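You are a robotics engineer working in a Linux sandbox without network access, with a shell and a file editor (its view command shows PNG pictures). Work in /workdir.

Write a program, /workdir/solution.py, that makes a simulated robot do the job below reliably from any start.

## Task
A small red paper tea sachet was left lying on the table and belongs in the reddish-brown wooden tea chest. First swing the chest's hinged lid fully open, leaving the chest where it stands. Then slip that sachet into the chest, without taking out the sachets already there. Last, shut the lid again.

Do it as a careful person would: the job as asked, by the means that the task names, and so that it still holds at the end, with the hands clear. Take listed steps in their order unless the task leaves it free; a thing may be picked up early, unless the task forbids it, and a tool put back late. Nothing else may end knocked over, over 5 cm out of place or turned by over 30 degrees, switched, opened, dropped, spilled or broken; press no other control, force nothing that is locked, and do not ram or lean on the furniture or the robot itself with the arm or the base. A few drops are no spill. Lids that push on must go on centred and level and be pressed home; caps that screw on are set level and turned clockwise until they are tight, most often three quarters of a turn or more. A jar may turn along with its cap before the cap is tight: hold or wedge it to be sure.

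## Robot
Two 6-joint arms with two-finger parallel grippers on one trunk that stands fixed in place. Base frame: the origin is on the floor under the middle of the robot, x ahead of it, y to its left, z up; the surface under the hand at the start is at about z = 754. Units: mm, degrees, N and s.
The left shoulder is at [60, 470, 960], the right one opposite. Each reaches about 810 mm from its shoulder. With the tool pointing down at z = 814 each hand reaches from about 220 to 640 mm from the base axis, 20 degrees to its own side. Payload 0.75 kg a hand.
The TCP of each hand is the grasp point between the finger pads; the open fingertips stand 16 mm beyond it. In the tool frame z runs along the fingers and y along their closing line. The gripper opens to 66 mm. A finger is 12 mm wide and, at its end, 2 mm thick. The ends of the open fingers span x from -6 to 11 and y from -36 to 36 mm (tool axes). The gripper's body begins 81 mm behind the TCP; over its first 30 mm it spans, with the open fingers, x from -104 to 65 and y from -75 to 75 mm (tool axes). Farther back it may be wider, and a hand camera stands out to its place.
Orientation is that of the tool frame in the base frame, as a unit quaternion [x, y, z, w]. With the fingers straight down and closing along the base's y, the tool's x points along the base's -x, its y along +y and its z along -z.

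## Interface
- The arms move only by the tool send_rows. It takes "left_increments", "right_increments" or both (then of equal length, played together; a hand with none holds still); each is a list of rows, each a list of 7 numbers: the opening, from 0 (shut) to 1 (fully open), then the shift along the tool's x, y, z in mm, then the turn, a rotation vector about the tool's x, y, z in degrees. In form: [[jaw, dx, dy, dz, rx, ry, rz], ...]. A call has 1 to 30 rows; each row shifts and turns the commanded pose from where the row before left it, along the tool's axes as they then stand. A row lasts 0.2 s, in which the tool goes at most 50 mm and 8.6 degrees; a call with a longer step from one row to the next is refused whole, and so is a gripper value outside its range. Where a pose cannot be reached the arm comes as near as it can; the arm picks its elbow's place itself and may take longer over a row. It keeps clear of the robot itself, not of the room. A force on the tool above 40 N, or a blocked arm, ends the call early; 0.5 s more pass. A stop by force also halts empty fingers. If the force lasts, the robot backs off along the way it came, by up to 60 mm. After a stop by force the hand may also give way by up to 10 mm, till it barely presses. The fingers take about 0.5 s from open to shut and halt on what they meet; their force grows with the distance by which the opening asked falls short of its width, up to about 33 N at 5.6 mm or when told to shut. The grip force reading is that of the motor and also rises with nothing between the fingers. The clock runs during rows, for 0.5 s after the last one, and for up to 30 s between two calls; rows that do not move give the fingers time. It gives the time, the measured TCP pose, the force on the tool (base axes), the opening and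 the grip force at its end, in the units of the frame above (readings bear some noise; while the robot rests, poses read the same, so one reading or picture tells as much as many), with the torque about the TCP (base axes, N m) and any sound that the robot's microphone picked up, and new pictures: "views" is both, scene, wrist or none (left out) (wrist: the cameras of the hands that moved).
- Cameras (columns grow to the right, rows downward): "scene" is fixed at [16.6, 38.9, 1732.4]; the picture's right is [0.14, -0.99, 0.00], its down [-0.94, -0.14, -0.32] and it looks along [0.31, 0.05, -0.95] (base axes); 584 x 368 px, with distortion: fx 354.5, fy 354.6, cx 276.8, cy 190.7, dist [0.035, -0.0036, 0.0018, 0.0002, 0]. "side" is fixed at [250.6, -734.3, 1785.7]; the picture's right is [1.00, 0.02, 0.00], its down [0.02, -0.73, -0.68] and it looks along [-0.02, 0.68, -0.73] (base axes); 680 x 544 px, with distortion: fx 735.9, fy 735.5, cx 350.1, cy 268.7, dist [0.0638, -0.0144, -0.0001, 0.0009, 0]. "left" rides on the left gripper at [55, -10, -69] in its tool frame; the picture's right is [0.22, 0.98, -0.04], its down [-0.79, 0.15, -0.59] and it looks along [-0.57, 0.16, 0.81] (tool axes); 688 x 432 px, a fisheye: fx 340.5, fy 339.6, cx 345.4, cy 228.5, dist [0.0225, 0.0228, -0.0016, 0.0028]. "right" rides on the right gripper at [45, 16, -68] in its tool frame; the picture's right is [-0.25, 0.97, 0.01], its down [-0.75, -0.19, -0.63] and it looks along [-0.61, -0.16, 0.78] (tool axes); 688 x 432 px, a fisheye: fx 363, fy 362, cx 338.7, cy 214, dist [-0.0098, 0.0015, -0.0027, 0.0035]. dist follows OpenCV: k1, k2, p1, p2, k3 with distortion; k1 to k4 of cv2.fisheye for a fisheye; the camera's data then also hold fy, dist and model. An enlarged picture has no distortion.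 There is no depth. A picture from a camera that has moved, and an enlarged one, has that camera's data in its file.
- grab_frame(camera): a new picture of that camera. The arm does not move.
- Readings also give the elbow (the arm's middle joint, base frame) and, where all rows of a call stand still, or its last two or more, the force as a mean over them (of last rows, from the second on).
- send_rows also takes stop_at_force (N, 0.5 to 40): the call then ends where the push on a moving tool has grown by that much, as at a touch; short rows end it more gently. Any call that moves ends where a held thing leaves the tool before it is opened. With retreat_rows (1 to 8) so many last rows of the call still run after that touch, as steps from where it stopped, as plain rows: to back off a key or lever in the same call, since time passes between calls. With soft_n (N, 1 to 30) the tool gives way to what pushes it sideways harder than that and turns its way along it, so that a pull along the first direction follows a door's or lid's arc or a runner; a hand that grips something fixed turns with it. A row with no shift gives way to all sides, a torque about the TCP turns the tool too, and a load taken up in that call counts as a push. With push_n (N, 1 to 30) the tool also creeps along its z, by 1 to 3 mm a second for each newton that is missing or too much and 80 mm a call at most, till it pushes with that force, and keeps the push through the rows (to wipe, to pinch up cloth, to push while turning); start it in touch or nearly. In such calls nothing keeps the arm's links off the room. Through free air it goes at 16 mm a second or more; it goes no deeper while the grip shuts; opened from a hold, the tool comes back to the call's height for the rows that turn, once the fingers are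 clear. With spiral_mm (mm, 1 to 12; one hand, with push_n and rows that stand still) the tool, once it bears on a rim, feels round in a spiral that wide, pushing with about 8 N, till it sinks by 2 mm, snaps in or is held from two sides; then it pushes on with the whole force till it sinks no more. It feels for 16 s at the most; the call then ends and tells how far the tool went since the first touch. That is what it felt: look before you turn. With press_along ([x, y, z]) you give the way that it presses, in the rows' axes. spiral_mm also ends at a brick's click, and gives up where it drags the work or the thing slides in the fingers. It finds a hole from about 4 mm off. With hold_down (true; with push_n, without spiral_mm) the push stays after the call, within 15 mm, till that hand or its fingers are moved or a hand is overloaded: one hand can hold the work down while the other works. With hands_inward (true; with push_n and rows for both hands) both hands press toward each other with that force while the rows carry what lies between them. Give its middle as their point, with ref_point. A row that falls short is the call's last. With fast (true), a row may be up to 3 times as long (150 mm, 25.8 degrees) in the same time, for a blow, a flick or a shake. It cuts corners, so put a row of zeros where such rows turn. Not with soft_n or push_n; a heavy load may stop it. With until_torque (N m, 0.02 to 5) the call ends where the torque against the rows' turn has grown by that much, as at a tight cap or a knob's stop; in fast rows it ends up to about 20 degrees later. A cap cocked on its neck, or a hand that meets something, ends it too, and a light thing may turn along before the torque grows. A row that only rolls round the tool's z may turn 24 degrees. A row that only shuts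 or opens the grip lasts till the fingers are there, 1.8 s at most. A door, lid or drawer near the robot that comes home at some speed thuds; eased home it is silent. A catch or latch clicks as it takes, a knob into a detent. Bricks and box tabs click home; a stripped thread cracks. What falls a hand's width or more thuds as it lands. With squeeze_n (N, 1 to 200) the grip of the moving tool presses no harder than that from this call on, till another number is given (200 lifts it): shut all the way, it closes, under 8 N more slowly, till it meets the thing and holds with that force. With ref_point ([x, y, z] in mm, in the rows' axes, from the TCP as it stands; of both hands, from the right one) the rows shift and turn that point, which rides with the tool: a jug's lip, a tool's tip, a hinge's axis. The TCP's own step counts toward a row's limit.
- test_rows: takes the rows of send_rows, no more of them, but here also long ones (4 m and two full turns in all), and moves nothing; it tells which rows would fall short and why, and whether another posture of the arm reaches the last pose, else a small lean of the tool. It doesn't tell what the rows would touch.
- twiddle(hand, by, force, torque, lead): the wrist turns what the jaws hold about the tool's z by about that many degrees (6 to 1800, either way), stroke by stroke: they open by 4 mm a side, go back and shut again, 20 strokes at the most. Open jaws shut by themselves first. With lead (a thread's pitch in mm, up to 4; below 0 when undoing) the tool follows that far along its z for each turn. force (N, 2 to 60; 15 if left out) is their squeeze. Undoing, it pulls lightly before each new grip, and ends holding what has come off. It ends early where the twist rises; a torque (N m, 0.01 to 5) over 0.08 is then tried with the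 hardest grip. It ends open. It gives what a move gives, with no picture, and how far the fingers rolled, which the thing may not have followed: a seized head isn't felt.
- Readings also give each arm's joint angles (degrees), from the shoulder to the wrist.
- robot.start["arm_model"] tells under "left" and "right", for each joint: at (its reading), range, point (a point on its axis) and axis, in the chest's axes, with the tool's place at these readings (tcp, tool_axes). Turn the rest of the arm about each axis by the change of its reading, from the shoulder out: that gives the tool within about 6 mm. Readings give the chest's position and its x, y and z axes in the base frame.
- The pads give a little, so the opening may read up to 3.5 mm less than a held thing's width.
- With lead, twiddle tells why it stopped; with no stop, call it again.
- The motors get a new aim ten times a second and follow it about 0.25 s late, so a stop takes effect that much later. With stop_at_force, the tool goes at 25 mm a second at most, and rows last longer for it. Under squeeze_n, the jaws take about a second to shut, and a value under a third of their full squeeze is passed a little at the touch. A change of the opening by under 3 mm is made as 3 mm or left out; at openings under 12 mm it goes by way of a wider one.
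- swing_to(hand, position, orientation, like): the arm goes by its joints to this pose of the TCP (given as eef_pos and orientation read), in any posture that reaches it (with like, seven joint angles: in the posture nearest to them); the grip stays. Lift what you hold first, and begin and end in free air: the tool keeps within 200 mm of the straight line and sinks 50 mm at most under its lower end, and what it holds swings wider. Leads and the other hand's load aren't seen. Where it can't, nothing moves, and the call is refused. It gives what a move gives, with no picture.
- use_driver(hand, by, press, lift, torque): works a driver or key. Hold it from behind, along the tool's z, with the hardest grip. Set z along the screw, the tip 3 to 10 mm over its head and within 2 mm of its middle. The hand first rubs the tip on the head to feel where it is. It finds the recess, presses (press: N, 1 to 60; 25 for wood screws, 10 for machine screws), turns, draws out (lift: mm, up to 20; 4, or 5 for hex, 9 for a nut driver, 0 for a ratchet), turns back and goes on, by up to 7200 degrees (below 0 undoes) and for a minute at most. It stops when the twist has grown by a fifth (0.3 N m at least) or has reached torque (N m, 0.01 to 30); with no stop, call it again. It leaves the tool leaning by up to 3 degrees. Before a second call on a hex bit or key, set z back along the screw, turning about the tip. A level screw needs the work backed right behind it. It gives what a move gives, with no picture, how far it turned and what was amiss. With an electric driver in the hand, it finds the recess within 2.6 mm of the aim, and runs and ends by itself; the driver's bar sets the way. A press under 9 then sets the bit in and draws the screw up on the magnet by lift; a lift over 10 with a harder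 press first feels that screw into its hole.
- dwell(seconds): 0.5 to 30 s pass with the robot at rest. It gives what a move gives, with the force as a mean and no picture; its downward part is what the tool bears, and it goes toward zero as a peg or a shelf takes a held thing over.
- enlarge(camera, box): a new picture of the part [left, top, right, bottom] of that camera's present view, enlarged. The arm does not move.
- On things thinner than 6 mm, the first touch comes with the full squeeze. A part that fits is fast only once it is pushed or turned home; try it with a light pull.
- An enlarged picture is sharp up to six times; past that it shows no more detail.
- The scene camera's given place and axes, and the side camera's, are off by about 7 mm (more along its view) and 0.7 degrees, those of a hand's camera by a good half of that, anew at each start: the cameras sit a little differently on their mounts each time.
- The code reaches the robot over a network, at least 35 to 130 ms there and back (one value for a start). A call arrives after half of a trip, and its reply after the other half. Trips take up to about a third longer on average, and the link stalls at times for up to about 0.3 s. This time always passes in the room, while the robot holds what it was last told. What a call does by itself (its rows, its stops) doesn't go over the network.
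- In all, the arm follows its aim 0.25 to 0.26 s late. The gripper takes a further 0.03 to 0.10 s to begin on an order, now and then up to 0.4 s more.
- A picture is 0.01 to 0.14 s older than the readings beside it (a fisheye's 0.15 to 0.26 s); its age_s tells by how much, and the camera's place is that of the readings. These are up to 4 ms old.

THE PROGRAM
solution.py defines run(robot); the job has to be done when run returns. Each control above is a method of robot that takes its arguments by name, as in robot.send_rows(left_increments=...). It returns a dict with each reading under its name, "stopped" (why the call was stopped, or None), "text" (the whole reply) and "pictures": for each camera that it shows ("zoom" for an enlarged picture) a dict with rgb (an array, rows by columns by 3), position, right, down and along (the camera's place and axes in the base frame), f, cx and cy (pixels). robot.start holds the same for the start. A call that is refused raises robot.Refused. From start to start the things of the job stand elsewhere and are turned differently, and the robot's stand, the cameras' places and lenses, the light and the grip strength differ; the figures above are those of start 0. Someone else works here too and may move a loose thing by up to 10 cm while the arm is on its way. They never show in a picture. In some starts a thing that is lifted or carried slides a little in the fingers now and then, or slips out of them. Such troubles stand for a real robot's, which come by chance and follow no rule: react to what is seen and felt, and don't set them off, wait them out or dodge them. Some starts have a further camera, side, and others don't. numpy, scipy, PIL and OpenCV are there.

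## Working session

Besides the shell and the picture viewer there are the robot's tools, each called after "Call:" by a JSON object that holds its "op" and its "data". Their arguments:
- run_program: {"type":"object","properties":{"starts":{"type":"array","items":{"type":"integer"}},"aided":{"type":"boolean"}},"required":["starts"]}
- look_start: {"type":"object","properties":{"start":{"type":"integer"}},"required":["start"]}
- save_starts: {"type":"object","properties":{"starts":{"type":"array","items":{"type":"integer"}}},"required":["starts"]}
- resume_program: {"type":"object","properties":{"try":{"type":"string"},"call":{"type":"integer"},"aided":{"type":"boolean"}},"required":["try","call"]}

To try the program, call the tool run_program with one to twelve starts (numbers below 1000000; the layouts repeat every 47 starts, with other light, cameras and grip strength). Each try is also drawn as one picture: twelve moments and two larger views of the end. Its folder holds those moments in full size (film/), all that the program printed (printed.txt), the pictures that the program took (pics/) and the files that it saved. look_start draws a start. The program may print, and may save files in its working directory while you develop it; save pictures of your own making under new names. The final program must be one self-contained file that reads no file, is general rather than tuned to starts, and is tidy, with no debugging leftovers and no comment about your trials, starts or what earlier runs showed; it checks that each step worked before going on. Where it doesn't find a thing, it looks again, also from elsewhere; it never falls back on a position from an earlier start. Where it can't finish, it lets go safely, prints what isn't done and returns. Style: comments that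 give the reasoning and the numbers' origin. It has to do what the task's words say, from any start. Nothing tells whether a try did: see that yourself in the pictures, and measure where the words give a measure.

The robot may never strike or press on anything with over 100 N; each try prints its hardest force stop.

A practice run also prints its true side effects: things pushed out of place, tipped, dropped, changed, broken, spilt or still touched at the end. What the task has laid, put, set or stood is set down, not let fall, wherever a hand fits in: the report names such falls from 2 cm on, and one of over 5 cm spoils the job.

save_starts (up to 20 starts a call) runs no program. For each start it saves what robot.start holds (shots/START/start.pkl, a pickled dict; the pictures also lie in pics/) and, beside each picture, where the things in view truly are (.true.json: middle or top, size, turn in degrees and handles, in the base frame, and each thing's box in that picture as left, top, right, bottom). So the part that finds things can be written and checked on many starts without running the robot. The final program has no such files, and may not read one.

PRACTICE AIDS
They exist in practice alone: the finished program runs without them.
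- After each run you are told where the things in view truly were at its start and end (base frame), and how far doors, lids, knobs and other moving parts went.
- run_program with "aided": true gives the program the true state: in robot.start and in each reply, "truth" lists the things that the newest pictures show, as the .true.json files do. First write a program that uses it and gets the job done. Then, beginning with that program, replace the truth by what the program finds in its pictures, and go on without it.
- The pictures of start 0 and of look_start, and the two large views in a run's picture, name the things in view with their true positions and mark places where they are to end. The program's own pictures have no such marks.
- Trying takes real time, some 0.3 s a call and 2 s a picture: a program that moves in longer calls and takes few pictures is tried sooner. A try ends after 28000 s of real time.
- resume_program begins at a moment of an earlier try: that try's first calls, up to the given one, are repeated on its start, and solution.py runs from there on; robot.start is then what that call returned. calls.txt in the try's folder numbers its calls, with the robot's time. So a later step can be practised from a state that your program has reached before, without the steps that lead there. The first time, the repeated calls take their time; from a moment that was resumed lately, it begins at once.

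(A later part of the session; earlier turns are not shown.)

```bash
cd /workdir && cat src/c_models.py
```

```text
from b_fit import *  #SRC
# -------------------------------------------------------------------- shapes
# Proportions were measured on enlarged pictures. The chest and the sachet vary in size,
# so each carries a scale that is fitted anew.

JAWS = 66.0                         # the full opening
TIP = np.array([3.5, 0.0, 16.4])    # between the fingers' ends, in the tool frame
TABLE_Z = 750.0                     # only a first guess: the hand camera and touch do the rest
PLATFORM = ((-400, -700, 780), (175, 700, 833))     # the robot's own plate, as test_rows guards it


def finger_point(opening, side, x, back, out=0.0):
    """A point `back` mm behind a finger's end and `out` mm off its slanting inner face."""
    return x, side * (opening / 2 + 0.093 * back + out), TIP[2] - back


def finger_ticks(opening):
    """The fingers' edges that face the hand camera: end, two flanks, window, outer ridge."""
    lines = [((8.4, 0), (-1.5, 0), 1), ((8.4, 0), (17.4, 45), 2), ((-1.5, 0), (-18.5, 50), 2),
             ((2.5, 17.6), (7.5, 42.6), 2), ((2.5, 17.6), (-7.9, 47.6), 2),
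             ((8.4, 0, 2), (17.4, 45, 17.5), 2)]
    return np.concatenate([ticks(finger_point(opening, side, *a), finger_point(opening, side, *b), gap)
                           for side in (-1, 1) for a, b, gap in lines])


def finger_outline(opening, side, backs):
    """The four corners of a finger's cross-section at each distance behind its end."""
    knots, backs = (0, 45, 70, 85), np.asarray(backs, float)
    return np.hstack([finger_point(opening, side, np.interp(backs, knots, xs), backs,
                                   np.interp(backs, knots, outs))
                      for xs in ((8.4, 17.4, 32, 32), (-1.5, -17, -25, -28))
                      for outs in ((0, 0, 0, 0), (2, 17.5, 27, 34))]).T


@lru_cache
def hand_outline(opening):
    """Points on the whole hand: fingers, their rail, the body with the camera, and the wrist."""
    fingers = [finger_outline(opening, side, np.linspace(0, 85, 9)) for side in (-1, 1)]
    rail = product((-28, 32), range(-75, 76, 25), [-81])
    body = product(np.linspace(-104, 65, 9), (-28, 0, 28), (-81, -115))
    camera = product((42, 62), (-25, 25), [-60])
    wrist = product([35], (-25, 25), (-150, -200))
    return np.concatenate(fingers + [[*rail, *body, *camera, *wrist]])


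def box_distance(points, low, high):
    """Distance of points from a box, negative inside it."""
    over = np.maximum(np.subtract(low, points), np.subtract(points, high))
    return np.linalg.norm(np.maximum(over, 0), axis=-1) + np.minimum(over.max(-1), 0)


def behind(points, eye, boxes):
    """Which points the boxes hide. These are shrunk a little so as not to hide their own edges."""
    sight, hidden = eye - points + 1e-9, np.zeros(len(points), bool)
    for low, high in boxes:
        a, b = (np.add(low, 1) - points) / sight, (np.subtract(high, 1) - points) / sight
        hidden |= np.maximum(np.minimum(a, b).max(1), 0) < np.maximum(a, b).min(1)
    return hidden


def frame_ticks(x0, x1, y, z):
    corners = [(x0, -y, z), (x0, y, z), (x1, y, z), (x1, -y, z)]
    return [ticks(corners[i - 1], corners[i], 7) for i in range(4)]


def box_ticks(x0, x1, y, z0, z1):
    # The short uprights alone fix the place along the chest, so their ticks stand closer.
    return (frame_ticks(x0, x1, y, z0) + frame_ticks(x0, x1, y, z1)
            + [ticks((x, side * y, z0), (x, side * y, z1), 3) for x in (x0, x1) for side in (-1, 1)])


def tray_boxes(x0, x1, z0, z1, panel):
    """The four 6 mm walls and the panel of the chest's base or lid."""
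    return [((x0, -150, z0), (x0 + 6, 150, z1)), ((x1 - 6, -150, z0), (x1, 150, z1)),
            ((x0, -150, z0), (x1, -144, z1)), ((x0, 144, z0), (x1, 150, z1)),
            ((x0, -150, panel), (x1, 150, panel + 6))]


class Chest:
    """Own frame: origin under the middle, x from the knob to the hinge, z up. At scale 1 the
    base is 155 x 300 x 45 and the lid 36 high. The lid's frame has its origin on the hinge."""

    HINGE = (77.5, 0, 45)
    OPEN = 92.0                             # the hinge's stop
    KNOB = np.array([-167.0, 0, 15.3])      # middle of its head, in the lid's frame
    KNOB_RADII = np.array([3.4, 6.7, 6.7])
    SLOTS = (-109, -36, 36, 109)            # y of the front compartments, each 69 wide
    DIVIDER = np.array([-16.5, 0, 43])      # the edge that the sachets lean on
    FLOOR = 6.0
    BASE_TICKS = np.concatenate(
        box_ticks(-77.2, 77.2, 149.7, 0.5, 44.7) + [ticks((-77.7, -150, 16.3), (-77.7, 150, 16.3), 7)]
        + [ticks((-71, y + side, 43), (71, y + side, 43), 8) for y in (-72, 0, 72) for side in (-2, 2)]
        + [ticks((x, -144, z), (x, 144, z), 7) for x, z in ((-12.5, 43), (-16.5, 7))])
    LID_TICKS = np.concatenate(box_ticks(-154.7, -0.3, 149.7, 0.3, 35.2)
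                               + frame_ticks(-149, -6, 144, 29) + frame_ticks(-149.3, -5.7, 144.3, 0.3))

    def __init__(self, T, scale, angle):
        self.T, self.scale, self.angle = T, scale, angle
        self.yaw = heading(T[:3, 0])

    def lid(self, angle=None):
        return pose(rot("y", self.angle if angle is None else angle), self.HINGE)

    def world(self, points):
        return apply(self.T, np.multiply(points, self.scale))

    def own(self, points):
        return apply(inverse(self.T), points) / self.scale

    def knob(self, angle=None):
        return self.world(apply(self.lid(angle), self.KNOB))

    def with_lid_at(self, angle):
        return Chest(self.T, self.scale, angle)

    def distance(self, points):
        """Of points from the base and the lid, the knob left aside."""
        own = self.own(points)
        on_lid = apply(inverse(self.lid()), own)
        return self.scale * np.minimum(box_distance(own, (-77.5, -150, -20), (77.5, 150, 45)),
                                       box_distance(on_lid, (-155, -150, 0), (0, 150, 36)))

    def edges_from(self, eye):
        """A function from the lid's angle to the ticks (own frame) that are seen from the eye."""
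        eye, to_lid = self.own(eye), inverse(self.lid())
        sight = unit((apply(to_lid, eye) - self.KNOB) / self.KNOB_RADII)
        across = unit(np.cross(sight, (0, 1, 0)))
        turn = np.linspace(0, 2 * np.pi, 40, endpoint=False)[:, None, None] + [[0], [0.1]]
        knob = self.KNOB + self.KNOB_RADII * (np.cos(turn) * across + np.sin(turn) * np.cross(sight, across))
        solid = tray_boxes(-77.5, 77.5, 0, 45, 0) + [((-55, -68, 6), (-8, 141, 62))]
        if self.angle < 3:
            solid = [((-77.5, -150, 0), (77.5, 150, 80))]

        def seen(points):
            return ~(behind(points, eye, solid)
                     | behind(apply(to_lid, points), apply(to_lid, eye), tray_boxes(-155, 0, 0, 36, 30)))

        base = self.BASE_TICKS[seen(self.BASE_TICKS[:, 0])]
        lid = np.concatenate([self.LID_TICKS, knob])
        lid = lid[seen(apply(self.lid(), lid[:, 0]))]
        return lambda angle: np.concatenate([base, apply(self.lid(angle), lid)])


class Sachet:
    """Own frame: origin in the middle, x along its length, y across its width, z up."""

    SIZE = np.array([68.0, 60.0, 5.0])
    ROUNDING = 1.5

    def __init__(self, T, scale):
        self.T, self.scale = T, scale
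        self.half = self.SIZE * scale / 2
        self.centre, self.yaw = T[:3, 3], heading(T[:3, 0])

    def corners(self, margin=0.0):
        signs = np.array([(1, 1, 0), (1, -1, 0), (-1, -1, 0), (-1, 1, 0)])
        return apply(self.T, signs * (self.half + margin))

    def outline_from(self, eye):
        """Ticks (own frame, scale 1) round its silhouette, clockwise as the eye sees them."""
        eye = apply(inverse(self.T), eye) / self.scale
        core, sides = self.SIZE / 2 - self.ROUNDING, []
        for out in np.array([(1, 0, 0), (0, 1, 0), (-1, 0, 0), (0, -1, 0)]):
            beyond = (eye - out * core) @ out
            middle = (out - UP * np.sign(beyond)) * core + self.ROUNDING * unit(out * eye[2] - UP * beyond)
            along = np.cross(out, UP) * (core - 2)
            sides.append(ticks(middle - along, middle + along, 1.5))
        return np.concatenate(sides)


# ------------------------------------------------------------ finding things

def redness(rgb):
    """About 0 on the white table and the grey robot, 0.2 to 0.9 on the wood and the sachet."""
    return (rgb[..., 0] - rgb[..., 1]) / (rgb[..., 0] + rgb[..., 1] + 20)


def level_grid(centre, radius, step):
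    x, y = np.meshgrid(*[np.arange(-radius, radius + 1, step)] * 2, indexing="ij")
    return np.dstack([x, y, 0 * x]) + centre


def red_rectangles(view, grid, size, full, count, ignore=None):
    """Places and yaws at which a red rectangle stands out from a paler rim, best first. The
    picture is redrawn from above onto the grid, so that sizes are in mm. Redness counts up to
    `full`. The rim tells it from the chairs, the size from the napkin."""
    step, pixels = grid[1, 0, 0] - grid[0, 0, 0], view.project(grid)
    rgb, shown = sample(view.rgb, pixels), view.shows(pixels)
    if not shown.any():
        return []
    white = np.median(rgb[shown & (rgb.min(2) >= np.percentile(rgb.min(2)[shown], 70))], 0) + 1
    rgb = rgb * white.mean() / white        # the table tells the colour cast
    red, tan = (np.clip(redness(rgb[..., ::channel]) / full, 0, 1) for channel in (1, 2))
    red[~shown], tan[~shown] = 0.2, 0.6
    if ignore is not None:
        red[ignore] = tan[ignore] = 0.1
    rim = min(size) / 5
    patch = level_grid(np.zeros(3), step * np.ceil((np.hypot(*size) / 2 + 1.5 * rim) / step), step)

    def mean(image, where):
        return cv2.filter2D(image, -1, where / where.sum(), borderType=cv2.BORDER_REPLICATE)

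    yaws, scores = np.arange(-90, 90, 7.5), []
    for yaw in yaws:
        outside = (np.abs(patch @ rot("z", yaw))[..., :2] - np.divide(size, 2)).max(2)
        scores.append(mean(red, outside < 0) - mean(tan, (outside > 0) & (outside < rim)))
    best, best_yaw, found = np.max(scores, 0), yaws[np.argmax(scores, 0)], []
    while len(found) < count and best.max() > 0.08:
        at = np.unravel_index(best.argmax(), best.shape)
        found.append(pose(rot("z", best_yaw[at]), grid[at]))
        best[np.linalg.norm(grid - grid[at], axis=2) < min(size) * 0.8] = 0
    return found


def fit_chest(edges, guess, angles, shift=12, turn=5, size=0.04):
    """The chest as a fixed camera sees it, and the share of its edges that are borne out. Which
    edges show depends on the lid, so the fit starts from each of the given angles. The other
    numbers say how far off the guess may be. Tilt takes up the camera's 0.7 degrees."""
    to_camera, eye = inverse(edges.view.pose), edges.view.pose[:3, 3]
    sigma, found = np.array([shift, shift, 0.01, 0.5, 0.5, turn, size, 3]), []
    for angle in angles:
        chest, x = Chest(guess.T, guess.scale, angle), None
        mean = np.array([0, 0, 0, 0, 0, 0, guess.scale, angle])
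        for _ in range(2):
            shape = chest.edges_from(eye)

            def model(x):
                return apply(to_camera @ nudged(guess.T, x), shape(x[7]) * x[6])

            x = edges.fit(model, mean, sigma, 4)[0] if x is None else edges.refine(model, x, mean, sigma)
            chest = Chest(pose(rot("z", guess.yaw + x[5]), guess.T[:3, 3] + x[:3]), x[6], max(x[7], 0))
        possible = x[7] > -2 and abs(x[6] - guess.scale) < 3.5 * size
        found.append((possible, edges.evidence(model, x), chest, edges.share(model, x) * possible))
    return max(found, key=lambda f: f[:2])[2:]


def red_edges(view, sachet):
    """Edges into red, scaled by how red the sachet is in this light."""
    inside = view.project(apply(sachet.T, level_grid(np.zeros(3), 24, 4)))
    red = view.rgb[..., 0] - view.rgb[..., 1]
    return Edges(view, red * 100 / max(np.percentile(sample(red, inside), 75), 25), faint=5.0)


def fit_sachet(view, guess):
    """A sachet that lies level, and the share of its outline that is borne out. It is nearly
    square, so both ways round are tried."""
    edges, to_camera, found = red_edges(view, guess), inverse(view.pose), []
    for quarter in (0, 90):
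        start = guess.T @ pose(rot("z", quarter))
        shape = Sachet(start, guess.scale).outline_from(view.pose[:3, 3])
        x, share = edges.fit(lambda x: apply(to_camera @ nudged(start, x), shape * x[6]),
                             [0, 0, 0, 0, 0, 0, guess.scale], [4, 4, 0.01, 0.01, 0.01, 6, 0.03], 3)
        found.append((Sachet(nudged(start, x), x[6]), share))
    return max(found, key=lambda f: f[1])
```

```bash
cd /workdir && cat src/d_arm.py
```

```text
from c_models import *  #SRC
# ---------------------------------------------------------------------- arms

class Setback(Exception):
    """A step did not go as planned; the hands withdraw and the step is planned anew."""


def downward(yaw, pitch=0.0):
    """The tool pointing down with its camera looking along yaw, then swung forward by pitch."""
    return rot("z", yaw) @ rot("y", 180 - pitch)


def placing(R, tool_point, place):
    """The tool pose that puts a point of the tool frame at a place."""
    return pose(R, place - R @ tool_point)


def drawn_back(T, distance):
    return T @ pose(position=(0, 0, -distance))


class Arm:
    """One arm. Its methods take true poses, in the frame in which the things were found. How
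    the readings differ from those is learnt anew from each picture of the hand camera."""

    # Links and joint ranges as arm_model gives them (its third joint does not move).
    UPPER, CRANK, FORE, HAND = 305.9, 11.31, 300.0, 199.75
    LOW, HIGH = np.array([-175, -104, 2, -175, -105, -175]), np.array([175, 70, 178, 175, 126, 175])

    def __init__(self, robot, name):
        self.robot, self.name, self.reply = robot, name, robot.start
        self.side = 1 if name == "left" else -1
        self.shoulder = np.add(robot.start["chest position"], (60, 470 * self.side, 0))
        self.command, self.jaw = self.read(), min(self.opening, JAWS)
        self.way = np.zeros(6)          # which way each joint last turned, -1 to 1
        self.offset = np.zeros(3)       # true minus read position, base axes
        self.twist = np.eye(3)          # true against read orientation, tool axes
        self.camera, self.camera_share = None, 0.0
        self.parked = False
        self.held = None                # the sachet between the fingers, in the tool frame

    @property
    def opening(self):
        return self.reply[self.name + "_opening"]

    @property
    def joints(self):
        return np.delete(self.reply[self.name + "_joint angles"], 2)

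    def read(self):
        return pose(Rotation.from_quat(self.reply[self.name + "_orientation"]).as_matrix(),
                    self.reply[self.name + "_eef_pos"])

    def tool(self):
        return shifted(self.read() @ pose(self.twist), self.offset)

    def as_read(self, T):
        return shifted(T @ pose(self.twist.T), -self.offset)

    def learn(self, T):
        """Takes T as where the tool truly is."""
        self.offset, self.twist = T[:3, 3] - self.read()[:3, 3], self.read()[:3, :3].T @ T[:3, :3]

    # ---- kinematics

    def forward(self, q):
        base = rot("z", -self.side * q[0])
        fore = base @ rot("y", q[1] + q[2])
        R = fore @ rot("z", -self.side * q[3]) @ rot("y", q[4]) @ rot("z", -self.side * q[5])
        return pose(R, self.shoulder + self.UPPER * (base @ rot("y", q[1] + self.CRANK))[:, 2]
                    + self.FORE * fore[:, 2] + self.HAND * R[:, 2])

    def wrist(self, T):
        return T[:3, 3] - self.HAND * T[:3, 2] - self.shoulder

    def posture(self, T, near=None):
        """Joint angles for T, elbow up; of the wrist's two ways, the one nearer to `near`."""
        w = self.wrist(T)
        d = np.linalg.norm(w)
        lean, above, below = np.degrees(np.arccos(np.clip(
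            [w[2] / d, (self.UPPER ** 2 + d * d - self.FORE ** 2) / (2 * self.UPPER * d),
             (self.FORE ** 2 + d * d - self.UPPER ** 2) / (2 * self.FORE * d)], -1, 1)))
        R = (rot("z", heading(w)) @ rot("y", lean + below)).T @ T[:3, :3]
        roll = 0 if near is None else -self.side * near[3]
        roll += wrap(heading(R[:, 2]) - roll, 180)
        R = rot("z", -roll) @ R
        return np.array([-self.side * heading(w), lean - above - self.CRANK, above + below + self.CRANK,
                         -self.side * roll, heading(R[[2, 0], 2]), -self.side * heading(R[1, [1, 0]])])

    def ease(self, T, opening=JAWS, near=None):
        """How much room the arm has at T, in mm or degrees, whichever limit is nearest: reach,
        joint ranges, a straight wrist (where its two roll joints whirl) or the robot's plate.
        The last 20 mm of reach are left out: there friction alone reads as a 40 N force."""
        T = self.as_read(T)
        q, spare = self.posture(T, near), (3, 3, 3, 8, 3, 12)
        return min((586 - np.linalg.norm(self.wrist(T))) / 2, *(q - self.LOW - spare), *(self.HIGH - spare - q),
                   abs(q[4]) - 5, box_distance(apply(T, hand_outline(opening)), *PLATFORM).min())

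    def ease_along(self, poses, opening):
        """The least ease on a way through the poses, with the wrist winding on as it really will.
        The approach to the first pose may be tighter, since it need not be exact."""
        at, q = (poses[0], None) if self.parked else (self.tool(), self.joints)
        least = np.inf
        for target in poses:
            steps = poses_between(at, target, 60, 10)
            for T in steps:
                q = self.posture(self.as_read(T), q)
                least = min(least, self.ease(T, opening, q) + 5 * (target is poses[0] and T is not steps[-1]))
            at = target
        return least

    def aloft(self, T):
        """T raised so far that a swing, which may sink by 50 mm, clears the open lid, and drawn
        toward the shoulder till it is within reach."""
        T = shifted(T, max(0, TABLE_Z + 290 - T[2, 3]) * UP)
        inward = -unit(self.wrist(T) * (1, 1, 0))
        return max((shifted(T, inward * far) for far in range(0, 181, 20)), key=lambda T: min(self.ease(T), 10))

    # ---- moving

    def _rows(self, poses, jaws):
        rows, at = [], self.command
        for target, jaw in zip(poses, jaws):
            for T in poses_between(at, target, 48, 8.4):
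                step, at = inverse(at) @ T, T
                rows.append([jaw / JAWS, *step[:3, 3].tolist(), *to_rotvec(step[:3, :3]).tolist()])
        return rows

    def _send(self, rows, strict=True, **options):
        for first in range(0, len(rows), 30):
            self.reply = self.robot.send_rows(**{self.name + "_increments": rows[first:first + 30]}, **options)
            if self.reply["stopped"] or "out of reach" in self.reply["text"]:
                self.command = self.read()      # the robot, too, goes on from where it got to
                log('STOP', self.reply["stopped"], [l for l in self.reply["text"].split("\n") if not l.startswith(("left_", "right_", "chest"))])  #DBG
                if strict or self.reply["stopped"]:
                    raise Setback(self.reply["stopped"] or "the arm fell short")
                return

    def move(self, *targets, step=25, jaw=None, **options):
        """Through the targets in straight lines, at most `step` mm a row. Friction makes each
        joint trail its command, by an amount that depends on which way it turns (measured from
        the joint readings; the shoulder's grows with its lever), so the command leads by that."""
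        self.jaw = self.jaw if jaw is None else float(jaw)
        at, q, led = self.tool(), self.posture(self.read(), self.joints), []
        for target in targets:
            for T in poses_between(at, target, step):
                T = self.as_read(T)
                before, q = q, self.posture(T, q)
                self.way = np.clip(self.way + wrap(q - before) / 0.15, -1, 1)
                rising = np.array([0.17, -0.1, 0.25, 0.1, 0.25, 0.2])
                falling = np.array([-0.14, -np.hypot(*self.wrist(T)[:2]) / 190, -0.85, -0.45, -0.35, -0.12])
                led.append(self.forward(q + falling + (rising - falling) * (self.way + 1) / 2))
            at = target
        rows, self.command = self._rows(led, [self.jaw] * len(led)), led[-1]
        self._send(rows, **options)
        log('  move', self.name[0], self.reply['clock'], at[:3, 3], 'err', self.tool()[:3, 3] - at[:3, 3], to_rotvec(at[:3, :3].T @ self.tool()[:3, :3]), 'F', self.reply[self.name + '_wrist_force'], 'op', self.opening, 'q', self.joints.round())  #DBG

    def grip(self, opening, **options):
        self.jaw = float(opening)
        self._send([[self.jaw / JAWS, 0, 0, 0, 0, 0, 0]] * 3, **options)
        log('  grip', self.reply['clock'], opening, options, self.opening, self.reply[self.name + '_grasp_force'])  #DBG

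    def swing(self, T):
        """By the joints, through free air, so that the wrist never winds up against a stop."""
        T = self.as_read(T)
        self.reply = self.robot.swing_to(hand=self.name, position=T[:3, 3].tolist(),
                                         orientation=Rotation.from_matrix(T[:3, :3]).as_quat().tolist(),
                                         like=np.insert(self.posture(T), 2, 0).tolist())
        self.command, self.parked = self.read() if self.reply["stopped"] else T, False
        log('  swing', self.name[0], self.reply['clock'], T[:3, 3], self.read()[:3, 3] - T[:3, 3], self.joints.round(), self.reply["stopped"])  #DBG
        if self.reply["stopped"]:
            raise Setback(self.reply["stopped"])

    def approach(self, first, *rest, jaw):
        """Like move, but a parked arm first swings to above the first pose."""
        if self.parked:
            self.swing(self.aloft(first))
        self.move(first, *rest, jaw=jaw)

    def park(self):
        """Up and to its own side, out of the way of the other arm and of the fixed cameras."""
        if not self.parked:
            self.move(self.aloft(self.tool()), step=40, strict=False)
            self.swing(pose(downward(0), (270, 450 * self.side, 1080)))
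            self.parked = True

    # ---- seeing

    def look(self):
        """A picture of the hand camera, posed where that camera truly is. Its mount is some
        3 mm off the given place; the fingers, which it always shows, tell by how much."""
        self.reply = self.robot.dwell(seconds=0.5)      # pictures are up to 0.26 s old
        view = View(self.robot.grab_frame(camera=self.name)["pictures"][self.name])
        if self.camera_share < 0.8:
            given, fingers = inverse(self.read()) @ view.pose, finger_ticks(self.opening)
            x, share = Edges(view).fit(lambda x: apply(inverse(nudged(given, x)), fingers),
                                       np.zeros(6), [4, 4, 4, 0.4, 0.4, 0.4])
            log('  camera', self.name, x, share)  #DBG
            if share >= self.camera_share:
                self.camera, self.camera_share = nudged(given, x * (share > 0.5)), share
        view.pose = self.tool() @ self.camera
        return view

    def mask(self, view, held=None):
        """1 where the fingers, or a held sachet, hide the scene. The fisheye bends the fingers,
        so they are drawn in short pieces."""
        pieces = [finger_outline(self.opening, side, (back, back + 8)) for side in (-1, 1) for back in range(0, 80, 8)]
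        if held:
            pieces.append(apply(held.T, level_grid(np.zeros(3), 1, 0.5).reshape(-1, 3) * (held.half + 1)))
        mask = np.zeros(view.rgb.shape[:2], np.float32)
        for piece in pieces:
            pixels = np.clip(view.lens(apply(inverse(self.camera), piece)), -3000, 3000)
            cv2.fillConvexPoly(mask, cv2.convexHull(pixels.astype(np.int32)), 1)
        return cv2.dilate(mask, np.ones((7, 7)))

    def sight_chest(self, view, chest, angles, shift, turn):
        """Where the tool truly is, judged by the chest in its picture; the lid's angle; and the
        share borne out. The fit starts from each of the angles; shift and turn say how far off
        the tool may be."""
        edges, tool, found = Edges(view), self.tool(), []
        keep(self, view, chest, angles, shift, turn)  #DBG
        edges.hidden = self.mask(view, self.held)
        # While the sachet is carried the lid stands at its stop, and so is a landmark itself.
        sigma = np.array([shift] * 3 + [turn] * 3 + [0.4 if self.held else 2.0])
        for angle in angles:
            x = mean = np.r_[np.zeros(6), angle]
            for search in (True, False):    # the second round knows better which edges are hidden
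                shape = chest.with_lid_at(x[6]).edges_from((nudged(tool, x) @ self.camera)[:3, 3])

                def model(x):
                    return apply(inverse(nudged(tool, x) @ self.camera) @ chest.T, shape(x[6]) * chest.scale)

                x = edges.fit(model, mean, sigma)[0] if search else edges.refine(model, x, mean, sigma)
            worth = edges.evidence(model, x) - 2 * np.sum((x / sigma)[:6] ** 2)
            found.append((worth, nudged(tool, x), x[6], edges.share(model, x)))
            found[-1] += (model(x),)  #DBG
        best = max(found, key=lambda f: f[0]); show('chest', edges, best[4]); found = [best[:4]]  #DBG
        return max(found, key=lambda f: f[0])[1:]

    def sight_sachet(self, view, sachet, shift, turn):
        """Where the tool truly is, judged by the lying sachet, and the share borne out."""
        edges, tool = red_edges(view, sachet), self.tool()
        edges.hidden = self.mask(view)
        shape = apply(sachet.T, sachet.outline_from(view.pose[:3, 3]) * sachet.scale)
        x, share = edges.fit(lambda x: apply(inverse(nudged(tool, x) @ self.camera), shape),
                             np.zeros(6), [shift] * 3 + [turn] * 3)
        show('sachet', edges, apply(inverse(nudged(tool, x) @ self.camera), shape))  #DBG
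        return nudged(tool, x), share
```

```bash
cd /workdir && sed -n 1,330p src/e_job.py
```

```text
from d_arm import *  #SRC
# ------------------------------------------------------------------ planning

def best_plan(arms, choices, room, cost):
    """Of all arms and choices, the one that best weighs room against cost: (room, arm, choice).
    A lack of room outweighs any cost; more than 15 mm or degrees of it gains nothing."""
    plans = [(room(arm, *choice), arm, choice) for choice in choices for arm in arms]
    return max(plans, key=lambda p: 10 * min(p[0], 0) + min(p[0], 6) + min(p[0], 15) / 3 - cost(*p[2]))


def best_way(arm, choices, way, cost, opening):
    """The choice for one arm, where way gives the poses that each choice has to reach."""
    plan = best_plan([arm], choices, lambda arm, *c: arm.ease_along(way(*c), opening), cost)
    'survey' in way.__qualname__ or log('plan', way.__qualname__[4:].split('.')[0], arm.name, plan[0], plan[2])  #DBG
    return plan[2]


def above_table(T):
    """Room under the hand, less 15 mm for things that lie on the table."""
    return apply(T, hand_outline(JAWS))[:, 2].min() - TABLE_Z - 15


def carrying(A, B, sense):
    """Poses from A to B that turn about the upright in the given sense and tilt only late. The
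    shorter way round may run the wrist into its stop."""
    yaw = (heading(B[:3, 1]) - heading(A[:3, 1])) % (360 * sense)
    tilt = to_rotvec(rot("z", -yaw) @ B[:3, :3] @ A[:3, :3].T)
    return [pose(rot("z", yaw * k) @ from_rotvec(tilt * k * k) @ A[:3, :3], A[:3, 3] * (1 - k) + B[:3, 3] * k)
            for k in np.linspace(0.1, 1, 10)]


# ------------------------------------------------------------------- the job

class Job:
    # The hinge is about as stiff as the chest's grip on the table. Past this angle the push on
    # the lid is mostly level and would slide the chest, so there the other hand holds it down.
    HALF_OPEN = 45
    SLOPES = (58, 51, 65, 44, 72)   # at which the sachet may be stood; the others lean at 58 degrees

    def __init__(self, robot):
        self.robot = robot
        self.arms = self.lid_arm, self.helper = Arm(robot, "left"), Arm(robot, "right")
        self.fixed = [name for name in ("scene", "side") if name in robot.start["pictures"]]
        self.chest = None
        self.slot = None        # y of the compartment that is to take the sachet
        self.picked_at = None   # the tool's reading where the sachet was taken up

    # ---- looking

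    def picture(self, camera):
        return View(self.robot.grab_frame(camera=camera)["pictures"][camera])

    def enlarged(self, camera, view, points):
        """An enlarged picture, from a fixed camera, of the part that holds the points."""
        pixels = view.project(points)
        middle, half = (pixels.max(0) + pixels.min(0)) / 2, np.maximum(np.ptp(pixels, axis=0) / 2 + 15, 50)
        box = np.r_[np.maximum(middle - half, 0), np.minimum(middle + half, view.size)]
        return View(self.robot.enlarge(camera=camera, box=box.astype(int).tolist())["pictures"]["zoom"])

    def park(self):
        for arm in self.arms:
            arm.park()

    def find_chest(self):
        """By the fixed cameras: where it was last seen, else wherever something looks like it."""
        self.park()
        known = [self.chest] if self.chest else []
        angles = [self.chest.angle, *range(0, 93, 13)] if known else (0, 7, 14, 21)
        for camera in self.fixed:
            view = self.picture(camera)
            likely = red_rectangles(view, level_grid((500, 0, TABLE_Z + 60), 600, 5), (175, 315), 0.14, 3)
            for guess in known + [Chest(shifted(T, -60 * UP), 1.0, 0) for T in likely]:
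                corners = list(product((-90, 110), (-165, 165), (0, 200 if known else 120)))
                chest, share = fit_chest(Edges(self.enlarged(camera, view, guess.world(corners))), guess, angles)
                log('chest', camera, chest.T[:3, 3], chest.yaw, chest.scale, chest.angle, share)  #DBG
                if share > 0.62:
                    self.chest = chest
                    return
        raise Setback("the chest was not found")

    def locate_by_chest(self, arm, rough=False, angles=None):
        """Learns from the hand camera where the hand is against the chest, and the lid's angle."""
        view = arm.look()
        T, angle, share = arm.sight_chest(view, self.chest, angles or [self.chest.angle],
                                          *((14, 3) if rough else (5, 1.5)))
        log('  sight chest', T[:3, 3] - arm.tool()[:3, 3], to_rotvec(arm.tool()[:3, :3].T @ T[:3, :3]), 'angle', angle, 'share', share)  #DBG
        if share < 0.5:
            raise Setback("the hand camera does not show the chest where it was")
        arm.learn(T)
        view.pose = T @ arm.camera
        self.chest.angle = np.clip(angle, 0, Chest.OPEN)
        return view

    def survey(self, angles):
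        """Looks from where both base and lid are in view, which tells the angle to a degree."""
        def way(back, turn, pitch):
            place = self.chest.world((-back, -1.5 * turn, 170))
            return [placing(downward(self.chest.yaw + turn, pitch), TIP, place)]

        choice = best_way(self.lid_arm, product((115, 140), range(-45, 46, 15), (20, 30)), way,
                          lambda back, turn, pitch: abs(turn) / 15 + pitch / 10 - back / 25, JAWS)
        self.lid_arm.approach(*way(*choice), jaw=JAWS)
        view = self.locate_by_chest(self.lid_arm, True, list(angles))
        log(' survey', self.chest.angle, self.lid_arm.offset); tell(self)  #DBG
        return view

    # ---- the lid

    def turn_by_knob(self, goal):
        """Pinches the knob, which then pivots between the pads, and leads it along its arc."""
        chest, arm, start = self.chest, self.lid_arm, self.chest.angle
        lifting = goal > start

        def pinch(angle, roll, pitch):
            # The knob's middle stands 12 mm off the lid. It is taken as deep between the fingers
            # as leaves their ends 3 mm clear of the wood.
            slant = np.radians(pitch + start)
            depth = min((9 - 2.8 * np.cos(slant)) / np.sin(slant), 12) if lifting else 11
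            R = chest.T[:3, :3] @ rot("y", angle) @ rot("x", roll) @ downward(0, pitch + angle)
            return placing(R, (1.3 if lifting else 4, 0, TIP[2] - depth), chest.knob(angle))

        def way(*choice):
            return drawn_back(pinch(start, *choice), 50), pinch(start, *choice), pinch(goal, *choice)

        pitches = (30, 40, 20, 50) if lifting else (75, 65, 85, 55)
        choice = best_way(arm, product(range(-60, 61, 15), pitches), way,
                          lambda roll, pitch: abs(roll) / 15 + pitches.index(pitch) / 2, 45)
        arm.move(way(*choice)[0], drawn_back(pinch(start, *choice), 25), jaw=45)
        self.locate_by_chest(arm)
        trim = np.zeros(3)
        for _ in range(3):
            target = pinch(chest.angle, *choice)
            arm.move(shifted(target, trim), step=10)
            trim += target[:3, 3] - arm.tool()[:3, 3]
            self.locate_by_chest(arm)
            miss = (inverse(arm.tool()) @ pinch(chest.angle, *choice))[:3, 3]
            log(' knob miss', miss); tell(self)  #DBG
            if np.all(np.abs(miss) < (3.5, 5, 3.5)):
                break
            arm.move(drawn_back(target, 25))    # the joints stick on short moves: take a new run-up
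        else:
            raise Setback("the fingers did not get round the knob")
        arm.grip(0, squeeze_n=25)
        log(' gripped', arm.opening / chest.scale)  #DBG
        if arm.opening > 5:
            # The lead of 5 mm makes up for the arm's sag under the lid.
            arm.move(*[shifted(pinch(a, *choice), 5 * lifting * UP) for a in np.linspace(chest.angle, goal, 10)])
        arm.grip(45)
        arm.move(drawn_back(arm.tool(), 30))
        self.survey(np.linspace(goal, start, 7))

    def hold_chest(self):
        """The helper lays its shut fingers across the rim of the side wall and presses down."""
        chest, arm = self.chest, self.helper
        if not arm.parked:
            return

        def way(place, beyond, turn, pitch):
            # The soft arm presses with some 15 N when sent 7 mm too deep. That is surer than
            # push_n, whose force reading holds as much friction.
            T = placing(downward(chest.yaw - turn * arm.side, pitch), (8.4 + beyond / 5, 0, TIP[2] - beyond),
                        chest.world((place, 144 * arm.side, 45)))
            return shifted(drawn_back(T, 60), 50 * UP), shifted(T, 25 * UP), T, shifted(T, 7 * (T[:3, 0] - UP))

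        def plan():
            choices = product((-45, -58, -68), (12, 6, 0), range(30, 101, 10), (45, 55, 60, 65))
            return way(*best_way(arm, choices, way, lambda place, beyond, turn, pitch:
                                 -place / 8 - beyond + abs(turn - 70) / 15 + abs(pitch - 55) / 10, 0))

        far = plan()[0]
        arm.approach(shifted(drawn_back(far, 70), 40 * UP), far, jaw=45)
        self.locate_by_chest(arm, True)
        _, near, touching, pressing = plan()    # anew, now that the hand's error is known
        arm.move(near, strict=False)
        self.locate_by_chest(arm)
        arm.grip(0, squeeze_n=20)
        arm.move(touching, pressing, step=8, strict=False)
        log(' held'); tell(self)  #DBG

    def let_chest_go(self):
        arm = self.helper
        if not arm.parked:
            T = arm.tool()
            arm.move(shifted(T, 25 * (UP - T[:3, 0])), shifted(drawn_back(T, 130), 100 * UP), strict=False)
            arm.park()
            log(' let go'); tell(self)  #DBG

    def against_lid(self, angle, outside, depth, y, R):
        """The pose in which the shut fingers, `depth` past the lid's front edge, touch the lid."""
        chest = self.chest
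        fingers = np.concatenate([finger_outline(0, side, np.arange(80.0)) for side in (-1, 1)])
        on_lid = (fingers - TIP) @ R.T @ chest.T[:3, :3] @ rot("y", angle) / chest.scale
        along, across = on_lid[:, 0] + depth, on_lid[:, 2]
        if outside:
            z = 36 - across[along > 0].min()
        else:       # the rim of the lid's front wall or its ceiling, whichever comes first
            z = min(-across[abs(along - 3) < 3].max(initial=-99), 30 - across[along > 0].max())
        return placing(R, TIP, chest.world(apply(chest.lid(angle), (depth - 155, y, z))))

    def push_open(self):
        """Pushes the half-open lid from inside. The first push ends well short of the stop and
        shows how far the lid trails the hand, so that the second does not shove the chest."""
        chest, arm, start = self.chest, self.lid_arm, self.chest.angle

        def touch(angle, y, turn, pitch):
            R = downward(chest.yaw + turn, np.interp(angle, (self.HALF_OPEN, Chest.OPEN), (55, pitch)))
            return self.against_lid(angle, False, np.interp(angle, (self.HALF_OPEN, 70), (30, 22)), y * arm.side, R)

        def way(*choice):
            return [drawn_back(touch(start - 10, *choice), 60)] + [touch(a, *choice) for a in (start - 10, 70, 100)]

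        # Pushing on the helper's half of the lid turns the chest less.
        choice = best_way(arm, product(range(-40, 81, 30), range(-60, 61, 15), (25, 40, 55, 70)), way,
                          lambda y, turn, pitch: y / 20 + abs(turn) / 30 + pitch / 20, 0)
        arm.move(way(*choice)[0], jaw=0)
        goal = 78 if start < 70 else Chest.OPEN
        for _ in range(4):
            before = chest.angle
            arm.move(*[touch(a, *choice) for a in np.r_[np.arange(before - 10, goal, 4), goal]], jaw=0)
            arm.move(touch(goal - 15, *choice))
            log(' to', goal)  #DBG
            self.survey(np.arange(min(goal, Chest.OPEN), before - 3, -6))
            if chest.angle > Chest.OPEN - 1:
                return
            if chest.angle < before + 1:
                if chest.angle > Chest.OPEN - 5:    # it goes no further: this is the stop
                    return
                break
            goal += min(Chest.OPEN + 1.5 - chest.angle, 24 if goal < Chest.OPEN else 2.5)
        raise Setback("the lid did not go fully open")

    def push_shut(self):
        """Eases the half-open lid down from above, and on by 4 degrees to press it home."""
        chest, arm, start = self.chest, self.lid_arm, self.chest.angle

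        def touch(angle, y, turn, pitch):
            return self.against_lid(angle, True, 32, y * arm.side, downward(chest.yaw + turn, pitch))

        def way(*choice):
            first = touch(start + 8, *choice)
            over = shifted(first, 45 * UP)
            return [shifted(over, -80 * chest.T[:3, 0]), over, first, touch(start / 2, *choice), touch(-4, *choice)]

        # Beside the knob, and not slanting across it.
        choice = best_way(arm, product((-30, 30), range(-60, 61, 15), (35, 45, 55, 65)), way,
                          lambda y, turn, pitch: 9 * (y * turn * arm.side > 0) + abs(turn) / 30 + pitch / 10, 0)
        angles = np.r_[np.arange(start + 8, 8, -4), np.arange(6.5, -5, -1.5)]
        arm.move(*way(*choice)[:2], *[touch(a, *choice) for a in angles], jaw=0)
        arm.move(shifted(arm.tool(), 40 * UP))
        self.survey(np.arange(0, start + 4, 7))

    def open_lid(self):
        first = self.chest is None
        self.find_chest()
        self.survey(range(0, 26 if first else 93, 5))
        if first:   # most of the offset is the fixed camera's, and so the same for both arms
            self.helper.offset = self.lid_arm.offset.copy()
        if self.chest.angle < self.HALF_OPEN - 8:
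            self.turn_by_knob(self.HALF_OPEN + 2)
        if self.chest.angle < self.HALF_OPEN - 8:
            raise Setback("the lid did not come up with the knob")
        self.hold_chest()
        self.push_open()
        self.let_chest_go()
        self.slot = self.emptiest_slot(self.survey([Chest.OPEN]))

    def shut_lid(self):
        self.find_chest()
        self.survey(np.linspace(0, Chest.OPEN, 14))
        if self.chest.angle > self.HALF_OPEN + 15:
            self.hold_chest()
            self.turn_by_knob(self.HALF_OPEN)
            self.let_chest_go()
        if self.chest.angle > self.HALF_OPEN + 15:
            raise Setback("the lid did not come down with the knob")
        self.push_shut()
        if self.chest.angle > 1.5:
            raise Setback("the lid is still ajar")

    # ---- the sachet

    def emptiest_slot(self, view):
        """Sachets are bright, so the compartment that is free shows darkest."""
        def brightness(y):
            pixels = view.project(self.chest.world(level_grid((-22, y, 58), 10, 2)))
            return np.median(sample(view.rgb, pixels).max(2))

        log(' slots', [brightness(y) for y in Chest.SLOTS])  #DBG
        return min(Chest.SLOTS, key=brightness)

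    def find_sachet(self):
        chest = self.chest
        self.park()
        for camera in self.fixed:
            view = self.picture(camera)
            grid = level_grid((450, 0, TABLE_Z + 2.5), 450, 3)
            hidden = behind(chest.own(grid.reshape(-1, 3)), chest.own(view.pose[:3, 3]), [((-80, -153, 0), (80, 153, 50)), ((75, -153, 0), (122, 153, 203))])
            for T in red_rectangles(view, grid, Sachet.SIZE[:2] * chest.scale, 0.8, 3, hidden.reshape(grid.shape[:2])):
                guess = Sachet(T, chest.scale)
                sachet, share = fit_sachet(self.enlarged(camera, view, guess.corners()), guess)
                log('sachet', camera, sachet.centre, sachet.yaw, 'w', sachet.scale * 60, chest.scale * 60, share)  #DBG
                if share > 0.78:
                    return sachet
        raise Setback("the sachet was not found")

    def locate_by_sachet(self, arm, sachet, rough=False):
        T, share = arm.sight_sachet(arm.look(), sachet, *((14, 3) if rough else (5, 1.5)))
        log('  sight sachet', T[:3, 3] - arm.tool()[:3, 3], to_rotvec(arm.tool()[:3, :3].T @ T[:3, :3]), 'share', share)  #DBG
        if share < 0.6:
            raise Setback("the sachet is no longer where it was")
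        arm.learn(T)

    def come_down(self, arm, sachet, T, jaw):
        """Sets the fingers down at T, steering by the sachet. They are sent 4 mm too deep; the
        result is how much higher than T they came to rest."""
        arm.approach(shifted(T, 100 * UP), jaw=JAWS)
        self.locate_by_sachet(arm, sachet, True)
        arm.move(shifted(T, 22 * UP))
        self.locate_by_sachet(arm, sachet)
        if jaw != JAWS:
            arm.grip(jaw)
        arm.move(shifted(T, -4 * UP), step=6)
        return arm.tool()[2, 3] - T[2, 3]

    def room(self, arm, poses, opening):
        return min(min(arm.ease(T, opening), self.chest.distance(apply(T, hand_outline(opening))).min())
                   for T in poses)

    @staticmethod
    def astride(sachet, flip, lean, side, roll, push, slide=0):
```

```bash
cd /workdir && sed -n 331,800p src/e_job.py; cat dev/dbg.py dev/build.py dev/sm dev/lg
```

```text
        """The open hand across the sachet's width with one fingertip on the table, `push` mm
        past that side's edge, and the other raised by the roll."""
        T = placing(rot("x", -roll * side) @ downward(0, lean), TIP + (5 * np.sign(lean), side * JAWS / 2, 0),
                    np.array([slide - 5 * np.sign(lean), side * (sachet.half[1] - push), -sachet.half[2]]))
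        return sachet.T @ pose(rot("z", flip)) @ T

    def in_slot(self, held, slope):
        """The tool pose that leans the held sachet on the divider like the others, as deep as
        the fingers allow: they are too wide for the compartment and stay above its walls."""
        chest, R = self.chest, rot("y", -slope)
        middle = Chest.DIVIDER + (0, self.slot, 0) + R @ (34 - (Chest.DIVIDER[2] - Chest.FLOOR) / R[2, 0], 0, 5)
        T = pose(chest.T[:3, :3] @ R, chest.world(middle)) @ inverse(held.T)
        lack = max(50 - chest.own(apply(T, TIP))[2], 2)
        return shifted(T, chest.T[:3, :3] @ R[:, 0] * lack * chest.scale / R[2, 0])

    def plan_pick(self, sachet):
        """The same arm must also reach the compartment, holding the sachet as it took it."""
        @lru_cache
        def room_at_slot(arm, lean):
            held = Sachet(inverse(self.astride(sachet, 0, lean, 1, 0, -3, 12)) @ sachet.T, sachet.scale)
            return max(min(arm.ease(T), above_table(T)) for T in (self.in_slot(held, s) for s in self.SLOPES))

        def room(arm, *choice):
            poses = [self.astride(sachet, *choice, *stage) for stage in ((10, -6), (0, 11), (0, 11, 12))]
            return min(self.room(arm, poses + [shifted(poses[0], 100 * UP)], JAWS), room_at_slot(arm, choice[1]) + 5)

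        return best_plan(self.arms, product((0, 180), (-20, -10, 0, 10), (-1, 1)), room,
                         lambda flip, lean, side: abs(lean) / 6)

    def slide_sachet(self, sachet):
        """Where the hand would not fit round the sachet, two fingertips pressed on top of it
        slide and turn it to where it will. Shifts are either too short to take it off the table,
        or lead to the free ground before the chest."""
        chest, spread = self.chest, 58 * sachet.scale
        y = chest.own(sachet.centre)[1]
        shifts = ([np.zeros(3)] + [20 * rot("z", a)[:, 0] for a in range(0, 360, 45)]
                  + [(chest.world((-160, to, 2.5)) - sachet.centre) * part for to in (y, -70) for part in (0.3, 0.6, 1)])
        goals = sorted(product(shifts, range(-75, 76, 25)), key=lambda g: np.linalg.norm(g[0]) + abs(g[1]))
        for shift, turn in goals:
            course = [nudged(sachet.T, np.r_[shift, 0, 0, turn] * part) for part in np.linspace(0, 1, 5)]
            if (min(chest.distance(Sachet(T, sachet.scale).corners()).min() for T in course[1:]) < 3
                    or self.plan_pick(Sachet(course[-1], sachet.scale))[0] < 12):
                continue

            def way(yaw, pitch):
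                on_top = placing(downward(yaw, pitch), TIP + (5 * np.sign(pitch), 0, 0), sachet.half * UP)
                return [T @ on_top for T in course]

            room, arm, choice = best_plan(self.arms, product((-131, -49, 49, 131), (0, 15, -15, 30, -30)),
                                          lambda arm, *c: self.room(arm, way(*c), spread), lambda yaw, pitch: abs(pitch) / 10)
            if room > 3:
                log('plan slide', arm.name, room, choice, shift, turn)  #DBG
                poses = way(*choice)
                high = self.come_down(arm, sachet, poses[0], spread)
                log(' down', high); tell(self)  #DBG
                arm.move(*[shifted(T, (high - 3) * UP) for T in poses[1:]], step=8)
                arm.move(shifted(arm.tool(), 30 * UP))
                log(' slid'); tell(self)  #DBG
                return True
        return False

    def see_held(self, arm):
        """Checks that the sachet is in the fingers, and learns how it sits there."""
        view = arm.look()
        expected = Sachet(arm.tool() @ arm.held.T, arm.held.scale)
        T, share = arm.sight_sachet(view, expected, 5, 4)
        log(' HELD', (inverse(T) @ expected.T)[:3, 3], to_rotvec(T[:3, :3].T @ arm.tool()[:3, :3]), share, arm.opening); tell(self)  #DBG
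        if arm.opening < 2 * arm.held.half[1] - 9:
            arm.held = None
            raise Setback("the sachet is not in the fingers")
        if share > 0.55:
            arm.held = Sachet(inverse(T) @ expected.T, arm.held.scale)

    def pick(self, sachet, arm, choice):
        """The jaws may be only a millimetre wider than the sachet. So one finger is set down
        beside it and keeps nudging it along while the hand rolls upright: the other finger then
        comes down just beyond the far edge."""
        def astride(*stage):
            return self.astride(sachet, *choice, *stage)

        high = self.come_down(arm, sachet, astride(10, -6), JAWS)
        arm.move(*[shifted(astride(9 - k, 2 + k), high * UP) for k in np.linspace(0, 9, 8)], step=3)
        # Held off its middle, it later reaches down to the compartment's floor.
        arm.move(shifted(astride(0, 11, 14), (high - 1.5) * UP), step=4)
        log(' astride', high, arm.tool()[2, 3] - astride(0, 11)[2, 3] - high)  #DBG
        if arm.tool()[2, 3] - astride(0, 11)[2, 3] - high > 3.5:
            raise Setback("a finger came down on the sachet")
        arm.grip(0, squeeze_n=SQUEEZE)
        self.picked_at = arm.read()
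        centred = astride(0, sachet.half[1] - JAWS / 2, 11)
        arm.held = Sachet(inverse(centred) @ sachet.T @ pose(rot("z", choice[0])), sachet.scale)
        arm.move(shifted(arm.tool(), 18 * UP), step=8)
        self.see_held(arm)

    def place(self, arm):
        chest = self.chest

        def way(slope, sense, turn):
            target = self.in_slot(arm.held, slope)
            # From here the camera sees the chest's base past the sachet; later only the lid.
            before = placing(downward(chest.yaw + turn, 25), TIP, chest.world((-115, self.slot - turn, 135)))
            raised = shifted(arm.tool(), (before[2, 3] - arm.tool()[2, 3]) * UP)
            return raised, *carrying(raised, before, sense), shifted(target, 65 * UP), target

        slope, *rest = best_way(arm, [(s, sense, turn) for s in self.SLOPES for sense in (-1, 1) for turn in (0, -25, 25)
                                      if s == min(self.SLOPES) or above_table(self.in_slot(arm.held, s)) > 0],
                                way, lambda slope, sense, turn: self.SLOPES.index(slope) / 2 + abs(turn) / 20, JAWS)
        *there, above, _ = way(slope, *rest)
        arm.move(*there)
        self.see_held(arm)
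        self.locate_by_chest(arm, True)
        arm.move(above)
        self.see_held(arm)
        self.locate_by_chest(arm)
        target = self.in_slot(arm.held, slope)
        arm.move(shifted(target, 45 * UP), target, step=8)
        log(' placed', arm.tool()[:3, 3] - target[:3, 3])  #DBG
        self.see_held(arm)
        log(' lowest', chest.own(apply(arm.tool(), arm.held.corners())))  #DBG
        if chest.own(apply(arm.tool(), arm.held.corners()))[:, 2].min() > Chest.FLOOR + 19:
            raise Setback("the sachet caught on the compartment's edge")
        arm.grip(JAWS)
        arm.held = None
        arm.move(drawn_back(arm.tool(), 25), step=8)
        arm.move(shifted(drawn_back(arm.tool(), 30), 60 * UP))

    def stow_sachet(self):
        self.find_chest()
        arm = next((arm for arm in self.arms if arm.held), None)
        if not arm:
            for slides in range(5):
                sachet = self.find_sachet()
                room, arm, choice = self.plan_pick(sachet)
                log('plan pick', arm.name, room, choice)  #DBG
                if room >= 6 or slides == 4 or not self.slide_sachet(sachet):
                    break
            if room < -3:
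                raise Setback("no hand can get round the sachet")
            self.pick(sachet, arm, choice)
        self.place(arm)

    # ---- setbacks

    def withdraw(self):
        """Lets go of the knob and the chest, and backs the hands out the way their fingers point."""
        for arm in self.arms:
            if not arm.parked:
                try:
                    if not arm.held and arm.jaw == 0 and arm.opening > 3:
                        arm.grip(JAWS)
                    arm.move(shifted(drawn_back(arm.tool(), 70), 15 * UP), strict=False)
                    arm.park()
                except (Setback, self.robot.Refused) as trouble:
                    print(f"The {arm.name} hand could not withdraw: {trouble}")


SQUEEZE = 8
def run(robot):
    job = Job(robot)
    steps = [("open the lid", job.open_lid, 3), ("put the sachet into the chest", job.stow_sachet, 5),
             ("shut the lid", job.shut_lid, 3)]
    job.park()
    for arm in job.arms:
        arm.look()
    for number, (name, step, tries) in enumerate(steps):
        for _ in range(tries):
            try:
                step()
                break
            except (Setback, robot.Refused) as trouble:
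                print(f"Setback while trying to {name}: {trouble}")
                log('SETBACK', trouble)  #DBG
                job.withdraw()
        else:
            print("Not done:", "; ".join(name for name, _, _ in steps[number:]))
            return
    job.park()
    print("Done: the sachet is in the chest and the lid is shut.")
import numpy as np, cv2, sys, json
np.set_printoptions(precision=1,suppress=True,linewidth=220)
_f=[None]; SHOWN=[]; OFFLINE=[False]
def log(*a):
    a=[round(float(x),2) if isinstance(x,(float,np.floating)) else x for x in a]
    if OFFLINE[0]: return print(*a)
    if _f[0] is None: _f[0]=open('log.txt','w')
    print(*a,file=_f[0],flush=True)
def show(tag,edges,pts):
    view=edges.view; im=view.rgb.astype(np.uint8).copy(); borne,seen=edges.support(lambda x:pts,0)
    for p,b,s in zip(view.lens(pts[:,0]),borne,seen):
        if s: cv2.circle(im,(int(p[0]*16),int(p[1]*16)),16,(0,255,0) if b>.4 else (0,128,255),-1,cv2.LINE_AA,4)
    SHOWN.append(im if OFFLINE[0] else 0)
    if not OFFLINE[0]: cv2.imwrite('fit%02d_%s.jpg'%(len(SHOWN),tag),im[:,:,::-1]); log('   [fit%02d]'%len(SHOWN))
_t0={}
def tell(job):
    if 'truth' not in job.robot.start: return
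    th=job.robot.grab_frame(camera='scene')['truth']
    th=th['things'] if isinstance(th,dict) else th
    o=[]
    for t in th:
        if t['name']=='tea chest lid':
            v=np.r_[t['pivot'],np.degrees(np.arctan2(t['axis'][1],t['axis'][0]))]; o+=['chest moved',v-_t0.setdefault('c',v),'lid',t['now']]
        if t['name']=='tea chest' and t.get('tilt'): o+=['tilt',t['tilt']]
    sa=[t for t in th if t['name']=='tea sachet' and not 50<t['tilt']<66]
    for t in sa[:1]: o+=['sachet',t['centre'],t['yaw'],t['tilt'],t['size'][0]]
    log('   TRUTH',*o)
_k=[0]
def keep(arm,view,chest,angles,shift,turn):
    if OFFLINE[0]: return
    import pickle
    th=arm.robot.grab_frame(camera='scene').get('truth') if 'truth' in arm.robot.start and not _t0.get('skip') else None
    _k[0]+=1; v=dict(view.__dict__); v['rgb']=v['rgb'].astype(np.uint8)
    pickle.dump(dict(view=v,chest=(chest.T,chest.scale,chest.angle),angles=list(angles),shift=shift,turn=turn,tool=arm.tool(),camera=arm.camera,opening=arm.opening,name=arm.name,
        held=arm.held and (arm.held.T,arm.held.scale),truth=th,where=sys._getframe(3).f_code.co_name),open('sight%02d.pkl'%_k[0],'wb'))
import sys,glob,re
final='final' in sys.argv
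out=''
for f in sorted(glob.glob('/workdir/src/*.py')):
    for l in open(f):
        if l.rstrip().endswith('#SRC') or (final and l.rstrip().endswith('#DBG')): continue
        out+=l
if not final:
    out=open('/workdir/dev/dbg.py').read()+out
    for f in sys.argv[1:]: out+='\n'+open(f).read()
open('/workdir/solution.py','w').write(out.rstrip()+'\n'); compile(out,'s','exec'); print(len(out.split('\n')),'lines')
#!/bin/bash
# one-line-per-start summary
for d in /workdir/runs/$(printf %03d $1)_start${2:-*}; do echo -n "== ${d##*_start}: "; grep -E "^ survey|^ gripped|^ knob miss|SETBACK|^ astride|^ HELD|^ slid|^plan pick|^ stowed|^STOP" $d/log.txt | sed -E 's/^ survey ([-0-9.]+).*/<\1>/; s/^ knob miss/km/; s/^ gripped/g/; s/^ HELD \[.*\] \[.*\] /H /; s/^STOP.*(row [0-9]+: [^;]*; short by [0-9.]+).*/STOP \1/' | cut -c1-110 | tr '\n' ' ' | sed 's/  */ /g'; grep TRUTH $d/log.txt | tail -1 | sed 's/ *TRUTH chest moved/END/; s/  */ /g'|tr -d '\n'; echo; done
#!/bin/bash
# lg RUN PATTERN
for d in /workdir/runs/$(printf %03d $1)_start*; do echo "== ${d##*_}"; grep -E "$2" $d/log.txt | cut -c1-${3:-170} | sed -z 's/\n   TRUTH chest moved/ T/g; s/ tilt 0//g; s/  */ /g'; done
```

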